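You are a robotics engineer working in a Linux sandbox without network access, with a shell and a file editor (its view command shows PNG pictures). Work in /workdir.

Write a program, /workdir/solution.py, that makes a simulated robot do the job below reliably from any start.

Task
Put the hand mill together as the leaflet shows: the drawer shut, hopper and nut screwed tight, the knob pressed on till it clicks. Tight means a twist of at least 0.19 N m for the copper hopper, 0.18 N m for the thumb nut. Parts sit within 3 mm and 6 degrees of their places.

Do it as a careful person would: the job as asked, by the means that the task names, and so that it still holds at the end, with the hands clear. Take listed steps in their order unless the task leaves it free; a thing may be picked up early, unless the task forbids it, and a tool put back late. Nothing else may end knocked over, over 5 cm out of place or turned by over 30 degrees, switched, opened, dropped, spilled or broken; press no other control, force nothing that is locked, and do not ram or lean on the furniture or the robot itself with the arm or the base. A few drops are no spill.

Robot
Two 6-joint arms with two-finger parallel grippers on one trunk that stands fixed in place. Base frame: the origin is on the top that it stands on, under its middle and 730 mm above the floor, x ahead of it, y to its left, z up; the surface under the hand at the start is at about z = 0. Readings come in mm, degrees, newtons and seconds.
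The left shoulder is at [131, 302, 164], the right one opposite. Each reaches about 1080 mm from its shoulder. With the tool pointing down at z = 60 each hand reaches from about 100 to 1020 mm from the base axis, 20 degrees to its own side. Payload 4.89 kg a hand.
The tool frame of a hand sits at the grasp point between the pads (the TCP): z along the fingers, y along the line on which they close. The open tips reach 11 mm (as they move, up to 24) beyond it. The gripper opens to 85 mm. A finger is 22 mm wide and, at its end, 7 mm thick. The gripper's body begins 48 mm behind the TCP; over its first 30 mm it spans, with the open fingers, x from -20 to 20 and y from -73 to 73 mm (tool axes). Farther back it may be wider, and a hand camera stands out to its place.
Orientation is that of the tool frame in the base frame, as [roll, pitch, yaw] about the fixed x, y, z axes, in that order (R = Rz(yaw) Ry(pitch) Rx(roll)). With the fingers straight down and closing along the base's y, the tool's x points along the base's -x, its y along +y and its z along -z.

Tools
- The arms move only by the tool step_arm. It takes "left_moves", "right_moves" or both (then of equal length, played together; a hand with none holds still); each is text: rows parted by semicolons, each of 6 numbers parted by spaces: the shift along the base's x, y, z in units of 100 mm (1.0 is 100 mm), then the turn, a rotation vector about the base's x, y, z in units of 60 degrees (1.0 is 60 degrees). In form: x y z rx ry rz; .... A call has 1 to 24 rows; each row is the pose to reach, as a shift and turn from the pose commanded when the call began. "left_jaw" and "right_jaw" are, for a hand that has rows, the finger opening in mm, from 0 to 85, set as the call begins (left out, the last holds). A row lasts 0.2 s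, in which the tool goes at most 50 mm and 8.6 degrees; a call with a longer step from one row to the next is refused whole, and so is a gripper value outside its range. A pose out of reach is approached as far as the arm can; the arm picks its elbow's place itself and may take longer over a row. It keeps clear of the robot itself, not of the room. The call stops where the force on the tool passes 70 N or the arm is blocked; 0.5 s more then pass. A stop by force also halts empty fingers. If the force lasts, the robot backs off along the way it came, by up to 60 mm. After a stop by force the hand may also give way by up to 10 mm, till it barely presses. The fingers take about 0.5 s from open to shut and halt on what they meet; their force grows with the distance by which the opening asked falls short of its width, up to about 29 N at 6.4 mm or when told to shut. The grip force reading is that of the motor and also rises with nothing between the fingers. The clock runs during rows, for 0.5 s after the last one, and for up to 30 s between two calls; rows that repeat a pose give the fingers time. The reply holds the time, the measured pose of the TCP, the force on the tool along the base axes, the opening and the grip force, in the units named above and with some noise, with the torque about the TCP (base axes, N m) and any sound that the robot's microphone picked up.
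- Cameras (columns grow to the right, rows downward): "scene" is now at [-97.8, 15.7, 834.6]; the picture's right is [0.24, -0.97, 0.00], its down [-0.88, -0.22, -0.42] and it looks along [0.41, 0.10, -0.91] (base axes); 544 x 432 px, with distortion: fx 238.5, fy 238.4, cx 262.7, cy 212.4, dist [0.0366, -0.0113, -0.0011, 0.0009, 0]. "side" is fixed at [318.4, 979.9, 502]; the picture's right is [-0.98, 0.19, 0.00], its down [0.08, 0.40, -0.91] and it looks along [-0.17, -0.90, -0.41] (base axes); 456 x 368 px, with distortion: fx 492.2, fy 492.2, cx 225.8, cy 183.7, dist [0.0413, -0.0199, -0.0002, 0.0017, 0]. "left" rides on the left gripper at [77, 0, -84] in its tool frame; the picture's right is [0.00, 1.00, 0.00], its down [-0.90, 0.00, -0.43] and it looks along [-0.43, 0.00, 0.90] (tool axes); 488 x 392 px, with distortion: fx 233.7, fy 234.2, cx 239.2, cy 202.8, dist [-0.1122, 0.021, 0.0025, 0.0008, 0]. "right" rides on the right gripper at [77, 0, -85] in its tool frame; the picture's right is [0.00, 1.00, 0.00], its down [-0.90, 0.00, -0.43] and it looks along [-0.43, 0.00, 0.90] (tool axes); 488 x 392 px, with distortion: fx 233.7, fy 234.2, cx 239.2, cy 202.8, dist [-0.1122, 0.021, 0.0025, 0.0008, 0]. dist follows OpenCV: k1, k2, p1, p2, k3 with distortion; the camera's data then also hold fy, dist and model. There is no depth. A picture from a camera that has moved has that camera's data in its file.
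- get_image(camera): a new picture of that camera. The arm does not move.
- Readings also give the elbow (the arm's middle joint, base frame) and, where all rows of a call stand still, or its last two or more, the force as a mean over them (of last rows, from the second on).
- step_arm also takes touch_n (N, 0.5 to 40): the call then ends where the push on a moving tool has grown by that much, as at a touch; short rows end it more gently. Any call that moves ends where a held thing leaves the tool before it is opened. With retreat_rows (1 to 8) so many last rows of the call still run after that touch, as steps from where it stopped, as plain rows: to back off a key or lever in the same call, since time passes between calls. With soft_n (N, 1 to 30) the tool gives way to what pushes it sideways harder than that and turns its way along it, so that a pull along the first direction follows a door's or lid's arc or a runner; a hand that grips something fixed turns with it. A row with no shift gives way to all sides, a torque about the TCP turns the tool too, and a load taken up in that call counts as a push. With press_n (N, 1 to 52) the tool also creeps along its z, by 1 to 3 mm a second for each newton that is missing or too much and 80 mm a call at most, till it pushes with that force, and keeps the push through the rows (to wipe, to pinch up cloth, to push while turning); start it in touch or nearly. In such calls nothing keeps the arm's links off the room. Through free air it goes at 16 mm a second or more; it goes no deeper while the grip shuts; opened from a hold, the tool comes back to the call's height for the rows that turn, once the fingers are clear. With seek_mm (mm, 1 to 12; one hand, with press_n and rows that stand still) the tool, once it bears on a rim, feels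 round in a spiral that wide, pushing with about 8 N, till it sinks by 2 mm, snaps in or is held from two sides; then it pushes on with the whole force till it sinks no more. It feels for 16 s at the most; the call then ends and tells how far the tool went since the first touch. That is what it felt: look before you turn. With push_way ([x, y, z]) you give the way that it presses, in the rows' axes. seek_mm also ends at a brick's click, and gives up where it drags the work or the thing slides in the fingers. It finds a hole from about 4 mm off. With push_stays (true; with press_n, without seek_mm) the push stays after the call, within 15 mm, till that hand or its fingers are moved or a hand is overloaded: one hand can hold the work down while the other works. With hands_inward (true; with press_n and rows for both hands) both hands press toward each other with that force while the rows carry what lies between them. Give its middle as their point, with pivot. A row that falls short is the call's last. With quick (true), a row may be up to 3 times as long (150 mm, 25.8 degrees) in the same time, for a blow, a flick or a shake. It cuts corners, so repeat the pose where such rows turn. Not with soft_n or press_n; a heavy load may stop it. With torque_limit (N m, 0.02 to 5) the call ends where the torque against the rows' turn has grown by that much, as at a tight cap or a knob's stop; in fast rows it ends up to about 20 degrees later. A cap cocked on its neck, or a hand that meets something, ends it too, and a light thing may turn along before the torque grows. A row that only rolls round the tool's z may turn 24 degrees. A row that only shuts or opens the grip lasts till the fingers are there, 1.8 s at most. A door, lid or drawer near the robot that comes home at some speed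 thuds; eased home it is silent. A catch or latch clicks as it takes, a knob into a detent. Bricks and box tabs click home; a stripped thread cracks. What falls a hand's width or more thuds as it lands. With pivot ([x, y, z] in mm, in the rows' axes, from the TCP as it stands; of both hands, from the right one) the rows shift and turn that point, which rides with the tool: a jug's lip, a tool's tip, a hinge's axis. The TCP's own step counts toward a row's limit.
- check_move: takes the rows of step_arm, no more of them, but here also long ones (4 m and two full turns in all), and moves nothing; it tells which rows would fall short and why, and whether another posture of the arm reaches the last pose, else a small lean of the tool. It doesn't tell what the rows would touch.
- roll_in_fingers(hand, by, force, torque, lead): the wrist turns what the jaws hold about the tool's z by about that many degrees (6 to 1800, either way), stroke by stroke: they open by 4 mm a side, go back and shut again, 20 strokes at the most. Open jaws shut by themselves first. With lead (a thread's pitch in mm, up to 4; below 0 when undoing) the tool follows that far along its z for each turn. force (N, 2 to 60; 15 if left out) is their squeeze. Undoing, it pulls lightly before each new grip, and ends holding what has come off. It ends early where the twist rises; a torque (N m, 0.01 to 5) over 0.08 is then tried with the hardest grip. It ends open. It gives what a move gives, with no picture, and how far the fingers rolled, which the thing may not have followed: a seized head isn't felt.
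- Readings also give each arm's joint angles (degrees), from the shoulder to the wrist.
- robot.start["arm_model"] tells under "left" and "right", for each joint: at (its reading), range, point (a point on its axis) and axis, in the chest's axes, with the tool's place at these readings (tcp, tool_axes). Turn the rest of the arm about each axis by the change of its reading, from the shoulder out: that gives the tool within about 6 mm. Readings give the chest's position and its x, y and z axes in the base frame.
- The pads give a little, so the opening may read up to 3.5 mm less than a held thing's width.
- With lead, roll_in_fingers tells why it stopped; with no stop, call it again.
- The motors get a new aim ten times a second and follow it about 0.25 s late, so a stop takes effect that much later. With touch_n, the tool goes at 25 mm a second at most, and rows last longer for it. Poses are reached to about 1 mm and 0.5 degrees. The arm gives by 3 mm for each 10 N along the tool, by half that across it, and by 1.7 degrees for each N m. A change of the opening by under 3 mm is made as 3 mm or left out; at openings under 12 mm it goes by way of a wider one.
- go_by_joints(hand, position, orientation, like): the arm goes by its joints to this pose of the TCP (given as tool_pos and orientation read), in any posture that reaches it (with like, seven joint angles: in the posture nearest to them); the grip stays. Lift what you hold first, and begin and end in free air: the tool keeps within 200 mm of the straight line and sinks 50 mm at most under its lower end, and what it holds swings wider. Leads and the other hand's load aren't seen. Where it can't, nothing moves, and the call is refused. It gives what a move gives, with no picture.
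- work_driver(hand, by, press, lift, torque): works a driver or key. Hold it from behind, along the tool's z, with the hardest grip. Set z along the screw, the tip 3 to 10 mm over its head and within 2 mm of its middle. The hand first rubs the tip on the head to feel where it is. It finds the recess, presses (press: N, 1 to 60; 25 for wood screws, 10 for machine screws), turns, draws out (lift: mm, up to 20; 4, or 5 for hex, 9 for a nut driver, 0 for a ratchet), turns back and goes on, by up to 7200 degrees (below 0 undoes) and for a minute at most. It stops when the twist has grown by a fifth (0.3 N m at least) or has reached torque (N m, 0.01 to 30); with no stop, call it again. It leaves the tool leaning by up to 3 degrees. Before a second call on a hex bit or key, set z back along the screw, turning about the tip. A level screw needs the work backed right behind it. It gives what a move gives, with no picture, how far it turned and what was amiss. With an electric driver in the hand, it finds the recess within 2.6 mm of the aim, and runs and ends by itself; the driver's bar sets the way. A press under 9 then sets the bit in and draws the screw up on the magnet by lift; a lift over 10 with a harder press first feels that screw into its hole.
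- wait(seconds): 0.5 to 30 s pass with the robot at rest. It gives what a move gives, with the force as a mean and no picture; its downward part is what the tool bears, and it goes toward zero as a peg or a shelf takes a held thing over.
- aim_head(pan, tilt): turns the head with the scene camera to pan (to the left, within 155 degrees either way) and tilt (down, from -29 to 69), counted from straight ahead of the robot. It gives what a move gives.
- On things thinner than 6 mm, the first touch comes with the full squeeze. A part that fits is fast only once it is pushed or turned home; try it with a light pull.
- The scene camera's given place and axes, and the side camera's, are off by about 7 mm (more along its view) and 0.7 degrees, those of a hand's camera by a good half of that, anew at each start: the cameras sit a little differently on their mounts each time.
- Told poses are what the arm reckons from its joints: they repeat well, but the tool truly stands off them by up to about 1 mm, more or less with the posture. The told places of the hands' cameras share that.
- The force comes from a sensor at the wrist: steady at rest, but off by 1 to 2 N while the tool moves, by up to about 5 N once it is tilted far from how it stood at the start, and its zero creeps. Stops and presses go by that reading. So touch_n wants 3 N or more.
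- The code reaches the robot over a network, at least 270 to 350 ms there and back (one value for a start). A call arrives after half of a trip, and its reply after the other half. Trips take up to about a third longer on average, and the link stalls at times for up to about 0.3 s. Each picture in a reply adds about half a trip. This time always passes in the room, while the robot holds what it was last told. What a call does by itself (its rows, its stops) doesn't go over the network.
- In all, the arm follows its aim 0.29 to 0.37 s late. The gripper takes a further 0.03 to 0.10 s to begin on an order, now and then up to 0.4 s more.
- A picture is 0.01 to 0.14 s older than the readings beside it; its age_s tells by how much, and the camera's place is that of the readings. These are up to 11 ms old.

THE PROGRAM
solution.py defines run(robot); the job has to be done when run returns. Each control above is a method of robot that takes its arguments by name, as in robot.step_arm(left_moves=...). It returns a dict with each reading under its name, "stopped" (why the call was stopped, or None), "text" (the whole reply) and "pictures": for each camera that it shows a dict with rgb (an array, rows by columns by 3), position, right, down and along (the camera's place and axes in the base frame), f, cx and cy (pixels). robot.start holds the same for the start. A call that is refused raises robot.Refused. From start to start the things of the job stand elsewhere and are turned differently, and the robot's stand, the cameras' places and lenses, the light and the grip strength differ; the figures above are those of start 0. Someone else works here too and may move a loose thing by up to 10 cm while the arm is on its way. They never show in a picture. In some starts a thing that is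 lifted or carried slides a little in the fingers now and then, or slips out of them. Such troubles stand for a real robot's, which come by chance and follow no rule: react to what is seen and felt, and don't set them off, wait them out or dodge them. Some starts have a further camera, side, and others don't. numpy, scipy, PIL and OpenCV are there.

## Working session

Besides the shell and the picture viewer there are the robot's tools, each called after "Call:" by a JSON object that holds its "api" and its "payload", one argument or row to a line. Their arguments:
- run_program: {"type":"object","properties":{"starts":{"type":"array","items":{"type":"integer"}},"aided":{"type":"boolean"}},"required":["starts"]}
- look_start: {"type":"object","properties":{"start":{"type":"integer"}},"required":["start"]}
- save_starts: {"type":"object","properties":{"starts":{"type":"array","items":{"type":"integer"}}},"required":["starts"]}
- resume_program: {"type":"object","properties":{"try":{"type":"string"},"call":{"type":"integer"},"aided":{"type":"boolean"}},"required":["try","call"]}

Start 0 reads:
time_s: 0.0
left_tool_pos: [428.3, 485.5, 297.7]
left_orientation: [179.9, -0.1, 179.9]
left_force: [0.0, 0.0, 0.0]
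left_wrist_torque: [0.0, 0.0, 0.0]
left_finger_gap: 85.3
left_grip_force: 0.1
left_joint angles: [-31.0, -19.5, 0.0, 113.1, 93.6, 90.1, -31.1]
left_elbow: [-57.9, 341.1, 565.0]
right_tool_pos: [474.5, -11.1, 289.3]
right_orientation: [-179.9, -0.1, 180.0]
right_force: [0.0, 0.0, 0.0]
right_wrist_torque: [0.0, 0.0, 0.0]
right_finger_gap: 85.3
right_grip_force: 0.0
right_joint angles: [31.3, 10.6, 0.0, 86.7, 97.2, 90.0, 31.3]
right_elbow: [123.1, -372.9, 582.0]
chest position: [0.2, 0.1, 163.9]
chest axes: [[1.0, 0.0, 0.0], [0.0, 1.0, 0.0], [0.0, 0.0, 1.0]]
head pan, tilt: [14.1, 65.0]
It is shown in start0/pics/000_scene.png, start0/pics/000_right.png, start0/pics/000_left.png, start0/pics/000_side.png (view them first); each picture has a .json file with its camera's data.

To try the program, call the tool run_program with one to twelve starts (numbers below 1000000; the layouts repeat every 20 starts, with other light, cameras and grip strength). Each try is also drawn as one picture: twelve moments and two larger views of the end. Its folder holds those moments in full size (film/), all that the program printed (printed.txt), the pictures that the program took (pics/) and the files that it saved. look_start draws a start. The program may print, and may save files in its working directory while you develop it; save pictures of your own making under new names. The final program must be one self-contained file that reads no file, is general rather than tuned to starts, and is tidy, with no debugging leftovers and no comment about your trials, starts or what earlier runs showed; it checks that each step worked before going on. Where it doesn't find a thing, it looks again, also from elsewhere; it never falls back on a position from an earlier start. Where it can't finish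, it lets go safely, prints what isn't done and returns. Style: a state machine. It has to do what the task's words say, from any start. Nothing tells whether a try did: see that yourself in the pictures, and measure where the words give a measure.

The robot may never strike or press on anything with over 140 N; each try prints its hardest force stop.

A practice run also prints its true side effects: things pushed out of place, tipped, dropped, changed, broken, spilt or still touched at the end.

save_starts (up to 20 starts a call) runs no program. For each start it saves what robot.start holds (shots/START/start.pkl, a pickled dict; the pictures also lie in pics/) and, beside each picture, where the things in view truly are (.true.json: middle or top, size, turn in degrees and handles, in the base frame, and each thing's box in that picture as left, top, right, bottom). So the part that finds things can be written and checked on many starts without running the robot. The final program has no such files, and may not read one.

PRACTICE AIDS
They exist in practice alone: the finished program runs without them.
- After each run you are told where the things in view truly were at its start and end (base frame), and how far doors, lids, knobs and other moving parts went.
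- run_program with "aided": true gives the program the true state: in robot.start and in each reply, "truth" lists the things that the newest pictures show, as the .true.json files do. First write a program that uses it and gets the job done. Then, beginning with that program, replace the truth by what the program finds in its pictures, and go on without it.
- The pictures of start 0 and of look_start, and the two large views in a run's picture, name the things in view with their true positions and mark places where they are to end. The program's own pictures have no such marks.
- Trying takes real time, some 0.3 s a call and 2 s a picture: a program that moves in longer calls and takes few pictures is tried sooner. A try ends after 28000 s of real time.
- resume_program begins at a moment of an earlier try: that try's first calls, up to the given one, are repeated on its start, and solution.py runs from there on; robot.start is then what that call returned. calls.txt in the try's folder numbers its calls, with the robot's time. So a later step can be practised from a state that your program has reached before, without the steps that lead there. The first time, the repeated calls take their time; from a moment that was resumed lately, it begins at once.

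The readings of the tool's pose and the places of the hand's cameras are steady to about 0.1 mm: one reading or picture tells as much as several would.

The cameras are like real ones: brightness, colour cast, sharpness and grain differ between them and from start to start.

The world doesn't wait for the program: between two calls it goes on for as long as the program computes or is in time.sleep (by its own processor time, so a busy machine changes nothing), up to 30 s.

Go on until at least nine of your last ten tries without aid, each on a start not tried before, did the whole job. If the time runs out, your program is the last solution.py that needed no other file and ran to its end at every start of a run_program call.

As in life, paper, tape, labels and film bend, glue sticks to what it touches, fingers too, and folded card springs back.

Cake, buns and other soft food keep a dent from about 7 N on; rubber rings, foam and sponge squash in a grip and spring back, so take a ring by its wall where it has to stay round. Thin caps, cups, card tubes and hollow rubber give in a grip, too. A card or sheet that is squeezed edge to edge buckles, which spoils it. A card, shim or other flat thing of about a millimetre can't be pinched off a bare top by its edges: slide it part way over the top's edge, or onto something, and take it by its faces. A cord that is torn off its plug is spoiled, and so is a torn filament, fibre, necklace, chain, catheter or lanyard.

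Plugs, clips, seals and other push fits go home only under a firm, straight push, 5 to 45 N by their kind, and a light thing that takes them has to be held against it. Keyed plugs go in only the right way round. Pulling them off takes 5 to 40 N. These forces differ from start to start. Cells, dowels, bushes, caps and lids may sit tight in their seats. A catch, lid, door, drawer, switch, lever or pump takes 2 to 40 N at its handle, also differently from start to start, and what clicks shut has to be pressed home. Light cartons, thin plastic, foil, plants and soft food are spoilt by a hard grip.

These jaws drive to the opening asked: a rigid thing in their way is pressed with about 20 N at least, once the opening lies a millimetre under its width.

```bash
cd /workdir; ls -laR . | head -50; cat start0/pics/*.json; nproc; python3 -V; pip list 2>/dev/null
```

```text
.:
total 16
drwxr-xr-x  4 agent agent 4096 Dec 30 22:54 .
drwxr-xr-x 22 root  root  4096 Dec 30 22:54 ..
drwxr-xr-x  2 agent agent 4096 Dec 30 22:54 pics
drwxr-xr-x  3 agent agent 4096 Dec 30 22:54 start0

./pics:
total 8
drwxr-xr-x 2 agent agent 4096 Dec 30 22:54 .
drwxr-xr-x 4 agent agent 4096 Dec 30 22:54 ..

./start0:
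total 12
drwxr-xr-x 3 agent agent 4096 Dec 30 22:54 .
drwxr-xr-x 4 agent agent 4096 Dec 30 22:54 ..
drwxr-xr-x 2 agent agent 4096 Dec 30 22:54 pics

./start0/pics:
total 1196
drwxr-xr-x 2 agent agent   4096 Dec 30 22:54 .
drwxr-xr-x 3 agent agent   4096 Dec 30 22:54 ..
-rw-r--r-- 1 agent agent    269 Jan  1  1970 000_left.json
-rw-r--r-- 1 agent agent 275572 Jan  1  1970 000_left.png
-rw-r--r-- 1 agent agent    267 Jan  1  1970 000_right.json
-rw-r--r-- 1 agent agent 322015 Jan  1  1970 000_right.png
-rw-r--r-- 1 agent agent    273 Jan  1  1970 000_scene.json
-rw-r--r-- 1 agent agent 326695 Jan  1  1970 000_scene.png
-rw-r--r-- 1 agent agent    273 Jan  1  1970 000_side.json
-rw-r--r-- 1 agent agent 266599 Jan  1  1970 000_side.png
{"position": [351.7, 486.0, 382.5], "right": [0.0019, 1.0, 0.0019], "down": [0.9036, -0.0025, 0.4284], "along": [0.4284, 0.0009, -0.9036], "f": 233.7, "cx": 239.2, "cy": 202.8, "fy": 234.2, "dist": [-0.1122, 0.021, 0.0025, 0.0008, 0], "model": "radial", "age_s": 0.027}{"position": [399.2, -11.4, 374.0], "right": [0.0003, 1.0, -0.0007], "down": [0.9039, 0.0, 0.4278], "along": [0.4278, -0.0007, -0.9039], "f": 233.7, "cx": 239.2, "cy": 202.8, "fy": 234.2, "dist": [-0.1122, 0.021, 0.0025, 0.0008, 0], "model": "radial", "age_s": 0.022}{"position": [-97.8, 15.7, 834.6], "right": [0.2442, -0.9697, 0.0], "down": [-0.8791, -0.2214, -0.4222], "along": [0.4094, 0.1031, -0.9065], "f": 238.5, "cx": 262.7, "cy": 212.4, "fy": 238.4, "dist": [0.0366, -0.0113, -0.0011, 0.0009, 0], "model": "radial", "age_s": 0.022}{"position": [318.4, 979.9, 502.0], "right": [-0.9823, 0.1872, 0.0], "down": [0.0763, 0.4001, -0.9133], "along": [-0.171, -0.8971, -0.4073], "f": 492.2, "cx": 225.8, "cy": 183.7, "fy": 492.2, "dist": [0.0413, -0.0199, -0.0002, 0.0017, 0], "model": "radial",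 "age_s": 0.035}2
Python 3.13.15
```

View /workdir/start0/pics/000_scene.png

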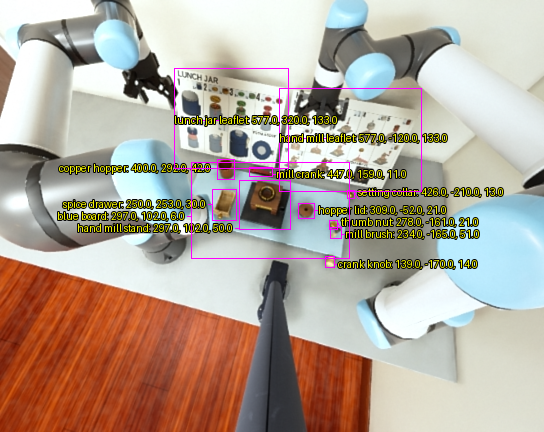

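View /workdir/start0/pics/000_right.png

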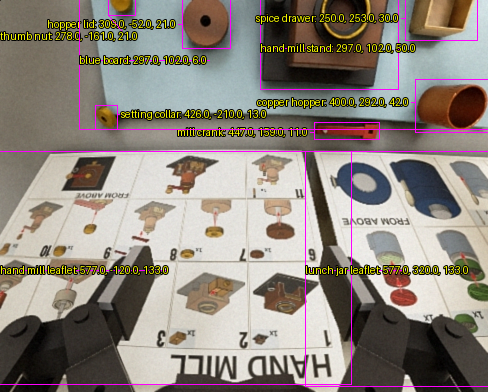

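View /workdir/start0/pics/000_left.png

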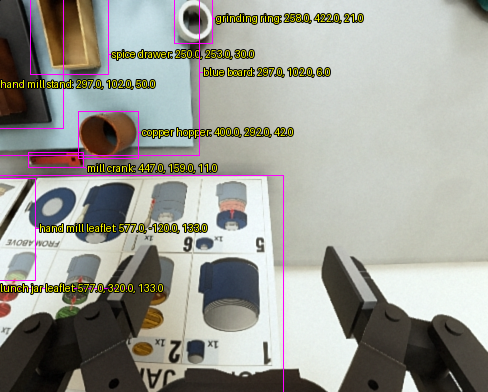

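View /workdir/start0/pics/000_side.png

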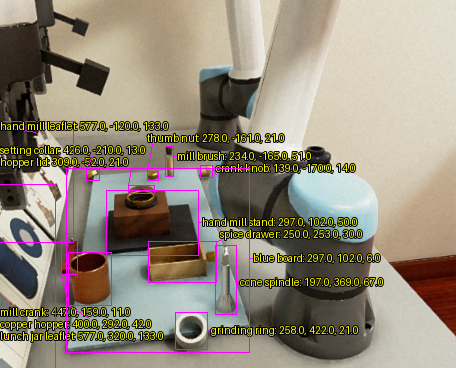

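Call:
{"api": "save_starts", "payload": {
  "starts": [0,1,2,3,4,5,6,7,8,9,10,11,12,13,14,15,16,17,18,19]
}}

```text
shots/0: start.pkl, pics/000_scene.true.json, pics/000_right.true.json, pics/000_left.true.json, pics/000_side.true.json
shots/1: start.pkl, pics/000_scene.true.json, pics/000_right.true.json, pics/000_left.true.json, pics/000_side.true.json
shots/2: start.pkl, pics/000_scene.true.json, pics/000_right.true.json, pics/000_left.true.json, pics/000_side.true.json
shots/3: start.pkl, pics/000_scene.true.json, pics/000_right.true.json, pics/000_left.true.json, pics/000_side.true.json
shots/4: start.pkl, pics/000_scene.true.json, pics/000_right.true.json, pics/000_left.true.json, pics/000_side.true.json
shots/5: start.pkl, pics/000_scene.true.json, pics/000_right.true.json, pics/000_left.true.json, pics/000_side.true.json
shots/6: start.pkl, pics/000_scene.true.json, pics/000_right.true.json, pics/000_left.true.json, pics/000_side.true.json
shots/7: start.pkl, pics/000_scene.true.json, pics/000_right.true.json, pics/000_left.true.json, pics/000_side.true.json
shots/8: start.pkl, pics/000_scene.true.json, pics/000_right.true.json, pics/000_left.true.json, pics/000_side.true.json
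shots/9: start.pkl, pics/000_scene.true.json, pics/000_right.true.json, pics/000_left.true.json, pics/000_side.true.json
shots/10: start.pkl, pics/000_scene.true.json, pics/000_right.true.json, pics/000_left.true.json, pics/000_side.true.json
shots/11: start.pkl, pics/000_scene.true.json, pics/000_right.true.json, pics/000_left.true.json, pics/000_side.true.json
shots/12: start.pkl, pics/000_scene.true.json, pics/000_right.true.json, pics/000_left.true.json, pics/000_side.true.json
shots/13: start.pkl, pics/000_scene.true.json, pics/000_right.true.json, pics/000_left.true.json, pics/000_side.true.json
shots/14: start.pkl, pics/000_scene.true.json, pics/000_right.true.json, pics/000_left.true.json, pics/000_side.true.json
shots/15: start.pkl, pics/000_scene.true.json, pics/000_right.true.json, pics/000_left.true.json, pics/000_side.true.json
shots/16: start.pkl, pics/000_scene.true.json, pics/000_right.true.json, pics/000_left.true.json, pics/000_side.true.json
shots/17: start.pkl, pics/000_scene.true.json, pics/000_right.true.json, pics/000_left.true.json, pics/000_side.true.json
shots/18: start.pkl, pics/000_scene.true.json, pics/000_right.true.json, pics/000_left.true.json, pics/000_side.true.json
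start 19: the simulator could not run this start; take another
```

```bash
cd /workdir; ls -R shots | head -40; cat shots/0/pics/*scene.true.json; python3 -c "
import cv2, numpy, scipy, PIL; print(cv2.__version__, numpy.__version__, scipy.__version__, PIL.__version__)
import importlib
for m in ['matplotlib','sklearn','torch','skimage','numba','mujoco']:
    try: importlib.import_module(m); print(m,'ok')
    except Exception as e: print(m,'no')
"; which gcc g++ cc; free -g
```

```text
shots:
0
1
10
11
12
13
14
15
16
17
18
2
3
4
5
6
7
8
9

shots/0:
pics
start.pkl

shots/0/pics:
000_left.json
000_left.png
000_left.true.json
000_right.json
000_right.png
000_right.true.json
000_scene.json
000_scene.png
000_scene.true.json
000_side.json
000_side.png
000_side.true.json

shots/1:
{"time_s": 0.0, "things": [{"name": "hand mill stand", "centre": [297.0, 102.0, 50.0], "size": [160.0, 170.0, 76.0], "yaw": -91.0, "tilt": 0, "foot_top_z": [12.0, 88.0], "box": [239, 180, 290, 229]}, {"name": "spice drawer", "centre": [250.0, 253.0, 30.0], "size": [62.0, 116.0, 35.0], "yaw": -91.0, "tilt": 0, "foot_top_z": [12.0, 47.0], "box": [212, 189, 236, 220]}, {"name": "cone spindle", "centre": [197.0, 369.0, 67.0], "size": [32.0, 32.0, 110.0], "yaw": -167.0, "tilt": 0, "foot_top_z": [12.0, 122.0]}, {"name": "grinding ring", "centre": [258.0, 422.0, 21.0], "size": [45.0, 45.0, 24.0], "yaw": 0.0, "tilt": 27, "foot_top_z": [0.0, 42.0]}, {"name": "hopper lid", "centre": [309.0, -52.0, 21.0], "size": [58.0, 58.0, 18.0], "yaw": 80.0, "tilt": 0, "foot_top_z": [12.0, 30.0], "box": [298, 203, 314, 218]}, {"name": "setting collar", "centre": [426.0, -210.0, 13.0], "size": [32.0, 32.0, 10.0], "yaw": -171.0, "tilt": 37, "foot_top_z": [-4.0, 31.0], "box": [347, 190, 354, 198]}, {"name": "mill crank", "centre":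 [447.0, 159.0, 11.0], "size": [98.0, 22.0, 21.0], "yaw": -90.0, "tilt": 0, "foot_top_z": [0.0, 21.0], "box": [249, 167, 272, 176]}, {"name": "mill brush", "centre": [234.0, -165.0, 51.0], "size": [19.0, 19.0, 77.0], "yaw": -91.0, "tilt": 0, "foot_top_z": [12.0, 89.0], "box": [330, 227, 341, 238]}, {"name": "copper hopper", "centre": [400.0, 292.0, 42.0], "size": [58.0, 58.0, 60.0], "yaw": 33.0, "tilt": 0, "foot_top_z": [12.0, 72.0], "box": [217, 159, 234, 179]}, {"name": "thumb nut", "centre": [278.0, -161.0, 21.0], "size": [26.0, 26.0, 17.0], "yaw": 9.0, "tilt": 0, "foot_top_z": [12.0, 29.0], "box": [329, 220, 337, 229]}, {"name": "crank knob", "centre": [139.0, -170.0, 14.0], "size": [28.0, 28.0, 32.0], "yaw": -102.0, "tilt": 81, "foot_top_z": [-8.0, 35.0], "box": [325, 256, 334, 267]}, {"name": "hand mill leaflet", "centre": [577.0, -120.0, 133.0], "size": [420.0, 193.0, 265.0], "yaw": -90.0, "tilt": 0, "foot_top_z": [0.0, 265.0], "box": [279, 88, 421, 191]}, {"name": "lunch jar leaflet", "centre": [577.0, 320.0, 133.0], "size": [420.0, 193.0, 265.0], "yaw": -90.0, "tilt": 0, "foot_top_z": [0.0, 265.0], "box": [174, 68, 288, 168]}, {"name": "blue board", "centre": [297.0, 102.0, 6.0], "size": [620.0, 260.0, 12.0], "yaw": -91.0, "tilt": 0, "foot_top_z": [0.0, 12.0], "box": [191, 162, 349, 258]}]}4.12.0 2.3.5 1.16.1 12.3.0
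matplotlib no
sklearn no
torch no
skimage no
numba no
mujoco ok
               total        used        free      shared  buff/cache   available
Mem:               3           0           3           0           0           3
Swap:              0           0           0which: no gcc in (/usr/local/sbin:/usr/local/bin:/usr/sbin:/usr/bin:/sbin:/bin)
which: no g++ in (/usr/local/sbin:/usr/local/bin:/usr/sbin:/usr/bin:/sbin:/bin)
which: no cc in (/usr/local/sbin:/usr/local/bin:/usr/sbin:/usr/bin:/sbin:/bin)
```

```bash
cd /workdir; cat > /workdir/tt.py <<'E'
import json,glob,sys
def things(s):
    d={}
    for f in glob.glob(f'shots/{s}/pics/*.true.json'):
        for t in json.load(open(f))['things']:
            d[t['name']]=t
    return d
if __name__=='__main__':
  for s in sys.argv[1:]:
    print('--',s)
    for n,t in sorted(things(s).items()):
        print(f"{n:20s}",[int(x) for x in t['centre']],[int(x) for x in t['size']],int(t['yaw']),t['tilt'],t['foot_top_z'], {k:v for k,v in t.items() if k not in('name','centre','size','yaw','tilt','foot_top_z','box')} or '')
E
python3 tt.py 0 1 2 3 4 5 6 7 8 9; python3 -c "
import pickle
d=pickle.load(open('shots/0/start.pkl','rb'))
for k,v in d.items():
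    if k!='pictures': print(k,':',v)
for k,v in d['pictures'].items(): print(k,{a:b for a,b in v.items() if a!='rgb'})
"
```

```text
-- 0
blue board           [297, 102, 6] [620, 260, 12] -91 0 [0.0, 12.0] 
cone spindle         [197, 369, 67] [32, 32, 110] -167 0 [12.0, 122.0] 
copper hopper        [400, 292, 42] [58, 58, 60] 33 0 [12.0, 72.0] 
crank knob           [139, -170, 14] [28, 28, 32] -102 81 [-8.0, 35.0] 
grinding ring        [258, 422, 21] [45, 45, 24] 0 27 [0.0, 42.0] 
hand mill leaflet    [577, -120, 133] [420, 193, 265] -90 0 [0.0, 265.0] 
hand mill stand      [297, 102, 50] [160, 170, 76] -91 0 [12.0, 88.0] 
hopper lid           [309, -52, 21] [58, 58, 18] 80 0 [12.0, 30.0] 
lunch jar leaflet    [577, 320, 133] [420, 193, 265] -90 0 [0.0, 265.0] 
mill brush           [234, -165, 51] [19, 19, 77] -91 0 [12.0, 89.0] 
mill crank           [447, 159, 11] [98, 22, 21] -90 0 [0.0, 21.0] 
setting collar       [426, -210, 13] [32, 32, 10] -171 37 [-4.0, 31.0] 
spice drawer         [250, 253, 30] [62, 116, 35] -91 0 [12.0, 47.0] 
thumb nut            [278, -161, 21] [26, 26, 17] 9 0 [12.0, 29.0] 
-- 1
blue board           [350, -50, 6] [620, 260, 12] -90 0 [0.0, 12.0] 
cone spindle         [357, 346, 10] [32, 32, 110] 172 97 [-19.0, 38.0] 
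copper hopper        [430, 100, 42] [58, 58, 60] -90 0 [12.0, 72.0] 
crank knob           [199, -282, 13] [28, 28, 32] 127 81 [-6.0, 32.0] 
grinding ring        [424, 240, 24] [45, 45, 24] 11 0 [12.0, 36.0] 
hand mill leaflet    [627, -270, 133] [420, 193, 265] -90 0 [0.0, 265.0] 
hand mill stand      [350, -50, 50] [160, 170, 76] -90 0 [12.0, 88.0] 
hopper lid           [477, -227, 21] [58, 58, 18] 20 0 [12.0, 30.0] 
lunch jar leaflet    [627, 170, 133] [420, 193, 265] -90 0 [0.0, 265.0] 
mill brush           [290, -318, 51] [19, 19, 77] -90 0 [12.0, 89.0] 
mill crank           [350, -192, 23] [98, 22, 21] -54 0 [12.0, 33.0] 
setting collar       [341, -365, 14] [32, 32, 10] -48 42 [-4.0, 33.0] 
spice drawer         [302, 100, 30] [62, 116, 35] -90 0 [12.0, 47.0] 
thumb nut            [448, -348, 21] [26, 26, 17] -36 0 [12.0, 29.0] 
-- 2
blue board           [350, -50, 6] [620, 260, 12] -90 0 [0.0, 12.0] 
cone spindle         [396, 338, 10] [32, 32, 110] 1 97 [-16.0, 35.0] 
copper hopper        [426, 86, 42] [58, 58, 60] 20 0 [12.0, 72.0] 
crank knob           [498, -338, 13] [28, 28, 32] -86 81 [-6.0, 32.0] 
grinding ring        [443, 185, 24] [45, 45, 24] -115 0 [12.0, 36.0] 
hand mill leaflet    [627, -270, 133] [420, 193, 265] -90 0 [0.0, 265.0] 
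hand mill stand      [350, -50, 50] [160, 170, 76] -90 0 [12.0, 88.0] 
hopper lid           [488, -209, 18] [58, 58, 18] -83 24 [-3.0, 40.0] 
lunch jar leaflet    [627, 170, 133] [420, 193, 265] -90 0 [0.0, 265.0] 
mill brush           [290, -318, 51] [19, 19, 77] -90 0 [12.0, 89.0] 
mill crank           [306, -215, 23] [98, 22, 21] -96 0 [12.0, 33.0] 
setting collar       [226, -74, 17] [32, 32, 10] -146 0 [12.0, 22.0] 
spice drawer         [297, 126, 30] [62, 116, 35] 125 0 [12.0, 47.0] 
thumb nut            [390, -335, 21] [26, 26, 17] -111 0 [12.0, 29.0] 
-- 3
cone spindle         [212, 405, 67] [32, 32, 110] -31 0 [12.0, 122.0] 
copper hopper        [380, 250, 42] [58, 58, 60] -90 0 [12.0, 72.0] 
crank knob           [280, -222, 16] [28, 28, 32] 131 0 [0.0, 32.0] 
grinding ring        [370, 394, 24] [45, 45, 24] 69 0 [12.0, 36.0] 
hand mill leaflet    [575, -127, 133] [420, 193, 265] -92 0 [0.0, 265.0] 
hand mill stand      [300, 100, 50] [160, 170, 76] -90 0 [12.0, 88.0] 
hopper lid           [417, -46, 21] [58, 58, 18] 152 0 [12.0, 30.0] 
lunch jar leaflet    [577, 320, 133] [420, 193, 265] -90 0 [0.0, 265.0] 
mill brush           [240, -168, 51] [19, 19, 77] -90 0 [12.0, 89.0] 
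mill crank           [295, -73, 23] [98, 22, 21] -90 0 [12.0, 33.0] 
setting collar       [163, -27, 13] [32, 32, 10] 21 35 [-3.0, 29.0] 
spice drawer         [252, 250, 30] [62, 116, 35] -90 0 [12.0, 47.0] 
thumb nut            [384, -129, 21] [26, 26, 17] -158 0 [12.0, 29.0] 
-- 4
blue board           [343, 7, 6] [620, 260, 12] -90 0 [0.0, 12.0] 
cone spindle         [258, 284, 67] [32, 32, 110] -47 0 [12.0, 122.0] 
copper hopper        [488, 195, 39] [58, 58, 60] -177 22 [-1.0, 78.0] 
crank knob           [190, -224, 13] [28, 28, 32] -89 81 [-6.0, 32.0] 
grinding ring        [392, 304, 24] [45, 45, 24] 117 0 [12.0, 36.0] 
hand mill leaflet    [604, -225, 133] [420, 193, 265] -92 0 [0.0, 265.0] 
hand mill stand      [343, 7, 50] [160, 170, 76] -90 0 [12.0, 88.0] 
hopper lid           [441, -131, 21] [58, 58, 18] -108 0 [12.0, 30.0] 
lunch jar leaflet    [627, 220, 133] [420, 193, 265] -90 0 [0.0, 265.0] 
mill brush           [281, -261, 51] [19, 19, 77] -90 0 [12.0, 89.0] 
mill crank           [467, 92, 23] [98, 22, 21] 82 0 [12.0, 33.0] 
setting collar       [428, -287, 17] [32, 32, 10] 75 0 [12.0, 22.0] 
spice drawer         [296, 157, 30] [62, 116, 35] -90 0 [12.0, 47.0] 
thumb nut            [220, -47, 21] [26, 26, 17] 117 0 [12.0, 29.0] 
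-- 5
blue board           [250, -50, 6] [620, 260, 12] -90 0 [0.0, 12.0] 
cone spindle         [225, 346, 10] [32, 32, 110] 178 97 [-19.0, 38.0] 
copper hopper        [342, 101, 42] [58, 58, 60] -113 0 [12.0, 72.0] 
crank knob           [251, -324, 28] [28, 28, 32] -19 0 [12.0, 44.0] 
grinding ring        [229, 187, 24] [45, 45, 24] -79 0 [12.0, 36.0] 
hand mill leaflet    [506, -335, 133] [420, 193, 265] -87 0 [0.0, 265.0] 
hand mill stand      [250, -50, 50] [160, 170, 76] -90 0 [12.0, 88.0] 
hopper lid           [322, -264, 21] [58, 58, 18] -26 0 [12.0, 30.0] 
lunch jar leaflet    [527, 170, 133] [420, 193, 265] -90 0 [0.0, 265.0] 
mill brush           [190, -318, 51] [19, 19, 77] -90 0 [12.0, 89.0] 
mill crank           [221, -231, 23] [98, 22, 21] 104 0 [12.0, 33.0] 
setting collar       [121, -137, 17] [32, 32, 10] -115 0 [12.0, 22.0] 
spice drawer         [202, 100, 30] [62, 116, 35] -90 0 [12.0, 47.0] 
thumb nut            [80, 152, 9] [26, 26, 17] -103 180 [0.0, 17.0] 
-- 6
blue board           [350, 50, 6] [620, 260, 12] -90 0 [0.0, 12.0] 
cone spindle         [435, 353, 67] [32, 32, 110] 124 0 [12.0, 122.0] 
copper hopper        [423, 266, 42] [58, 58, 60] -130 0 [12.0, 72.0] 
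crank knob           [206, -58, 16] [28, 28, 32] 91 0 [0.0, 32.0] 
grinding ring        [297, 303, 24] [45, 45, 24] -161 0 [12.0, 36.0] 
hand mill leaflet    [627, -170, 133] [420, 193, 265] -90 0 [0.0, 265.0] 
hand mill stand      [350, 50, 50] [160, 170, 76] -90 0 [12.0, 88.0] 
hopper lid           [458, -123, 21] [58, 58, 18] -114 0 [12.0, 30.0] 
lunch jar leaflet    [627, 270, 133] [420, 193, 265] -90 0 [0.0, 265.0] 
mill brush           [290, -218, 51] [19, 19, 77] -90 0 [12.0, 89.0] 
mill crank           [345, -123, 23] [98, 22, 21] -90 0 [12.0, 33.0] 
setting collar       [366, -252, 17] [32, 32, 10] -35 0 [12.0, 22.0] 
spice drawer         [302, 200, 30] [62, 116, 35] -90 0 [12.0, 47.0] 
thumb nut            [518, -222, 9] [26, 26, 17] -129 178 [-1.0, 18.0] 
-- 7
cone spindle         [170, 350, 67] [32, 32, 110] 54 0 [12.0, 122.0] 
copper hopper        [337, 234, 42] [58, 58, 60] -97 0 [12.0, 72.0] 
crank knob           [131, 62, 28] [28, 28, 32] 24 0 [12.0, 44.0] 
grinding ring        [271, 309, 24] [45, 45, 24] -8 0 [12.0, 36.0] 
hand mill leaflet    [514, -189, 133] [420, 193, 265] -86 0 [0.0, 265.0] 
hand mill stand      [250, 53, 50] [160, 170, 76] -91 0 [12.0, 88.0] 
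hopper lid           [315, -104, 21] [58, 58, 18] -167 0 [12.0, 30.0] 
lunch jar leaflet    [527, 270, 133] [420, 193, 265] -90 0 [0.0, 265.0] 
mill brush           [185, -213, 51] [19, 19, 77] -91 0 [12.0, 89.0] 
mill crank           [241, -120, 23] [98, 22, 21] -91 0 [12.0, 33.0] 
setting collar       [111, -128, 14] [32, 32, 10] 62 42 [-4.0, 33.0] 
spice drawer         [219, 221, 30] [62, 116, 35] 86 0 [12.0, 47.0] 
thumb nut            [115, -242, 21] [26, 26, 17] 139 0 [12.0, 29.0] 
-- 8
cone spindle         [282, 245, 67] [32, 32, 110] -83 0 [12.0, 122.0] 
copper hopper        [360, 172, 42] [58, 58, 60] -72 0 [12.0, 72.0] 
crank knob           [188, -248, 28] [28, 28, 32] -81 0 [12.0, 44.0] 
grinding ring        [264, 310, 24] [45, 45, 24] 62 0 [12.0, 36.0] 
hand mill leaflet    [556, -276, 133] [420, 193, 265] -88 0 [0.0, 265.0] 
hand mill stand      [281, 8, 50] [160, 170, 76] -15 0 [12.0, 88.0] 
hopper lid           [278, -145, 21] [58, 58, 18] 14 0 [12.0, 30.0] 
lunch jar leaflet    [577, 220, 133] [420, 193, 265] -90 0 [0.0, 265.0] 
mill brush           [228, -257, 51] [19, 19, 77] -92 0 [12.0, 89.0] 
mill crank           [418, 2, 23] [98, 22, 21] -100 0 [12.0, 33.0] 
setting collar       [157, -151, 15] [32, 32, 10] 122 45 [-5.0, 34.0] 
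spice drawer         [253, 161, 30] [62, 116, 35] -92 0 [12.0, 47.0] 
thumb nut            [212, -123, 21] [26, 26, 17] -92 0 [12.0, 29.0] 
-- 9
blue board           [300, 50, 6] [620, 260, 12] -90 0 [0.0, 12.0] 
cone spindle         [238, 336, 67] [32, 32, 110] -23 0 [12.0, 122.0] 
copper hopper        [380, 200, 42] [58, 58, 60] -90 0 [12.0, 72.0] 
crank knob           [173, -61, 28] [28, 28, 32] -4 0 [12.0, 44.0] 
grinding ring        [385, 334, 24] [45, 45, 24] 123 0 [12.0, 36.0] 
hand mill leaflet    [557, -235, 133] [420, 193, 265] -92 0 [0.0, 265.0] 
hand mill stand      [300, 50, 50] [160, 170, 76] -90 0 [12.0, 88.0] 
hopper lid           [359, -137, 21] [58, 58, 18] -24 0 [12.0, 30.0] 
lunch jar leaflet    [577, 270, 133] [420, 193, 265] -90 0 [0.0, 265.0] 
mill brush           [240, -218, 51] [19, 19, 77] -90 0 [12.0, 89.0] 
mill crank           [295, -123, 23] [98, 22, 21] -90 0 [12.0, 33.0] 
setting collar       [187, -239, 17] [32, 32, 10] -16 0 [12.0, 22.0] 
spice drawer         [252, 200, 30] [62, 116, 35] -90 0 [12.0, 47.0] 
thumb nut            [272, -259, 21] [26, 26, 17] 142 0 [12.0, 29.0] 
stopped : None
text : time_s: 0.0
left_tool_pos: [428.3, 485.5, 297.7]
left_orientation: [179.9, -0.1, 179.9]
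left_force: [0.0, 0.0, 0.0]
left_wrist_torque: [0.0, 0.0, 0.0]
left_finger_gap: 85.3
left_grip_force: 0.1
left_joint angles: [-31.0, -19.5, 0.0, 113.1, 93.6, 90.1, -31.1]
left_elbow: [-57.9, 341.1, 565.0]
right_tool_pos: [474.5, -11.1, 289.3]
right_orientation: [-179.9, -0.1, 180.0]
right_force: [0.0, 0.0, 0.0]
right_wrist_torque: [0.0, 0.0, 0.0]
right_finger_gap: 85.3
right_grip_force: 0.0
right_joint angles: [31.3, 10.6, 0.0, 86.7, 97.2, 90.0, 31.3]
right_elbow: [123.1, -372.9, 582.0]
chest position: [0.2, 0.1, 163.9]
chest axes: [[1.0, 0.0, 0.0], [0.0, 1.0, 0.0], [0.0, 0.0, 1.0]]
head pan, tilt: [14.1, 65.0]
time_s : 0.0
left_tool_pos : [428.3, 485.5, 297.7]
left_orientation : [179.9, -0.1, 179.9]
left_force : [0.0, 0.0, 0.0]
left_wrist_torque : [0.0, 0.0, 0.0]
left_finger_gap : 85.3
left_grip_force : 0.1
left_joint angles : [-31.0, -19.5, 0.0, 113.1, 93.6, 90.1, -31.1]
left_elbow : [-57.9, 341.1, 565.0]
right_tool_pos : [474.5, -11.1, 289.3]
right_orientation : [-179.9, -0.1, 180.0]
right_force : [0.0, 0.0, 0.0]
right_wrist_torque : [0.0, 0.0, 0.0]
right_finger_gap : 85.3
right_grip_force : 0.0
right_joint angles : [31.3, 10.6, 0.0, 86.7, 97.2, 90.0, 31.3]
right_elbow : [123.1, -372.9, 582.0]
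chest position : [0.2, 0.1, 163.9]
chest axes : [[1.0, 0.0, 0.0], [0.0, 1.0, 0.0], [0.0, 0.0, 1.0]]
head pan, tilt : [14.1, 65.0]
arm_model : {'left': {'at': [-30.99, -19.47, 0.0, 113.12, 93.63, 90.1, -31.07], 'range': [[-170.0, 170.0], [-95.0, 112.0], [0.0, 0.0], [2.0, 164.0], [-66.0, 273.0], [-170.0, 170.0], [-175.0, 175.0]], 'point': [[60.0, 420.0, 0.0], [131.0, 301.7, 0.0], [131.0, 301.7, 0.0], [-57.9, 341.1, 400.7], [277.5, 542.5, 375.8], [342.9, 433.6, 375.8], [428.5, 485.2, 275.7]], 'axis': [[0.0, 0.0, -1.0], [-0.5148, 0.8573, 0.0], [0.0, 0.0, 0.0], [-0.5148, 0.8573, 0.0], [0.5148, -0.8573, 0.0], [0.8573, 0.5148, -0.0004], [0.0012, -0.0014, 1.0]], 'slides': [False, False, False, False, False, False, False], 'tcp': [428.3, 485.4, 133.7], 'tool_axes': [[-1.0, 0.0015, 0.0012], [0.0015, 1.0, 0.0014], [-0.0012, 0.0014, -1.0]]}, 'right': {'at': [31.3, 10.64, 0.0, 86.72, 97.24, 90.01, 31.3], 'range': [[-170.0, 170.0], [-95.0, 112.0], [0.0, 0.0], [2.0, 164.0], [-66.0, 273.0], [-170.0, 170.0], [-175.0, 175.0]], 'point': [[60.0, -420.0, 0.0], [-11.7, -302.1, 0.0], [-11.7, -302.1, 0.0], [123.4, -373.3, 417.7], [455.6, -171.3, 367.6], [389.6, -62.8, 367.6], [474.9, -10.9, 267.4]], 'axis': [[0.0, 0.0, 1.0], [-0.5196, 0.8544, 0.0], [0.0, 0.0, 0.0], [-0.5196, 0.8544, 0.0], [0.5196, -0.8544, 0.0], [-0.8544, -0.5196, 0.002], [-0.0016, -0.0012, -1.0]], 'slides': [False, False, False, False, False, False, False], 'tcp': [474.6, -11.1, 125.3], 'tool_axes': [[-1.0, 0.0, 0.0016], [0.0, 1.0, -0.0012], [-0.0016, -0.0012, -1.0]]}}
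scene {'position': array([-97.8,  15.7, 834.6]), 'right': array([ 0.2442, -0.9697,  0.    ]), 'down': array([-0.8791, -0.2214, -0.4222]), 'along': array([ 0.4094,  0.1031, -0.9065]), 'f': 238.5, 'cx': 262.7, 'cy': 212.4, 'fy': 238.4, 'dist': array([ 0.0366, -0.0113, -0.0011,  0.0009,  0.    ]), 'model': 'radial', 'age_s': 0.022}
right {'position': array([399.2, -11.4, 374. ]), 'right': array([ 3.e-04,  1.e+00, -7.e-04]), 'down': array([0.9039, 0.    , 0.4278]), 'along': array([ 4.278e-01, -7.000e-04, -9.039e-01]), 'f': 233.7, 'cx': 239.2, 'cy': 202.8, 'fy': 234.2, 'dist': array([-0.1122,  0.021 ,  0.0025,  0.0008,  0.    ]), 'model': 'radial', 'age_s': 0.022}
left {'position': array([351.7, 486. , 382.5]), 'right': array([0.0019, 1.    , 0.0019]), 'down': array([ 0.9036, -0.0025,  0.4284]), 'along': array([ 4.284e-01,  9.000e-04, -9.036e-01]), 'f': 233.7, 'cx': 239.2, 'cy': 202.8, 'fy': 234.2, 'dist': array([-0.1122,  0.021 ,  0.0025,  0.0008,  0.    ]), 'model': 'radial', 'age_s': 0.027}
side {'position': array([318.4, 979.9, 502. ]), 'right': array([-0.9823,  0.1872,  0.    ]), 'down': array([ 0.0763,  0.4001, -0.9133]), 'along': array([-0.171 , -0.8971, -0.4073]), 'f': 492.2, 'cx': 225.8, 'cy': 183.7, 'fy': 492.2, 'dist': array([ 0.0413, -0.0199, -0.0002,  0.0017,  0.    ]), 'model': 'radial', 'age_s': 0.035}
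```

```bash
cd /workdir; python3 -c "
import cv2,numpy as np
ims=[cv2.imread(f'shots/{s}/pics/000_scene.png') for s in range(19)]
print([i.shape for i in ims])
ims=[cv2.resize(i[40:320,130:450],(480,420),interpolation=cv2.INTER_CUBIC) for i in ims]
ims.append(ims[0]*0)
for k in range(2):
  cv2.imwrite(f'pics/all{k}.png',np.vstack([np.hstack(ims[k*8+r*4:k*8+r*4+4]) for r in range(2 if k==0 else 3)]))
i=cv2.imread('shots/0/pics/000_right.png')
cv2.imwrite('pics/r0.png',cv2.resize(i[::-1,::-1],None,fx=3,fy=3,interpolation=cv2.INTER_CUBIC))
"
```

```text
[(432, 544, 3), (432, 544, 3), (432, 544, 3), (432, 544, 3), (432, 544, 3), (432, 544, 3), (432, 544, 3), (432, 544, 3), (432, 544, 3), (432, 544, 3), (432, 544, 3), (432, 544, 3), (432, 544, 3), (432, 544, 3), (432, 544, 3), (432, 544, 3), (432, 544, 3), (432, 544, 3), (432, 544, 3)]
```

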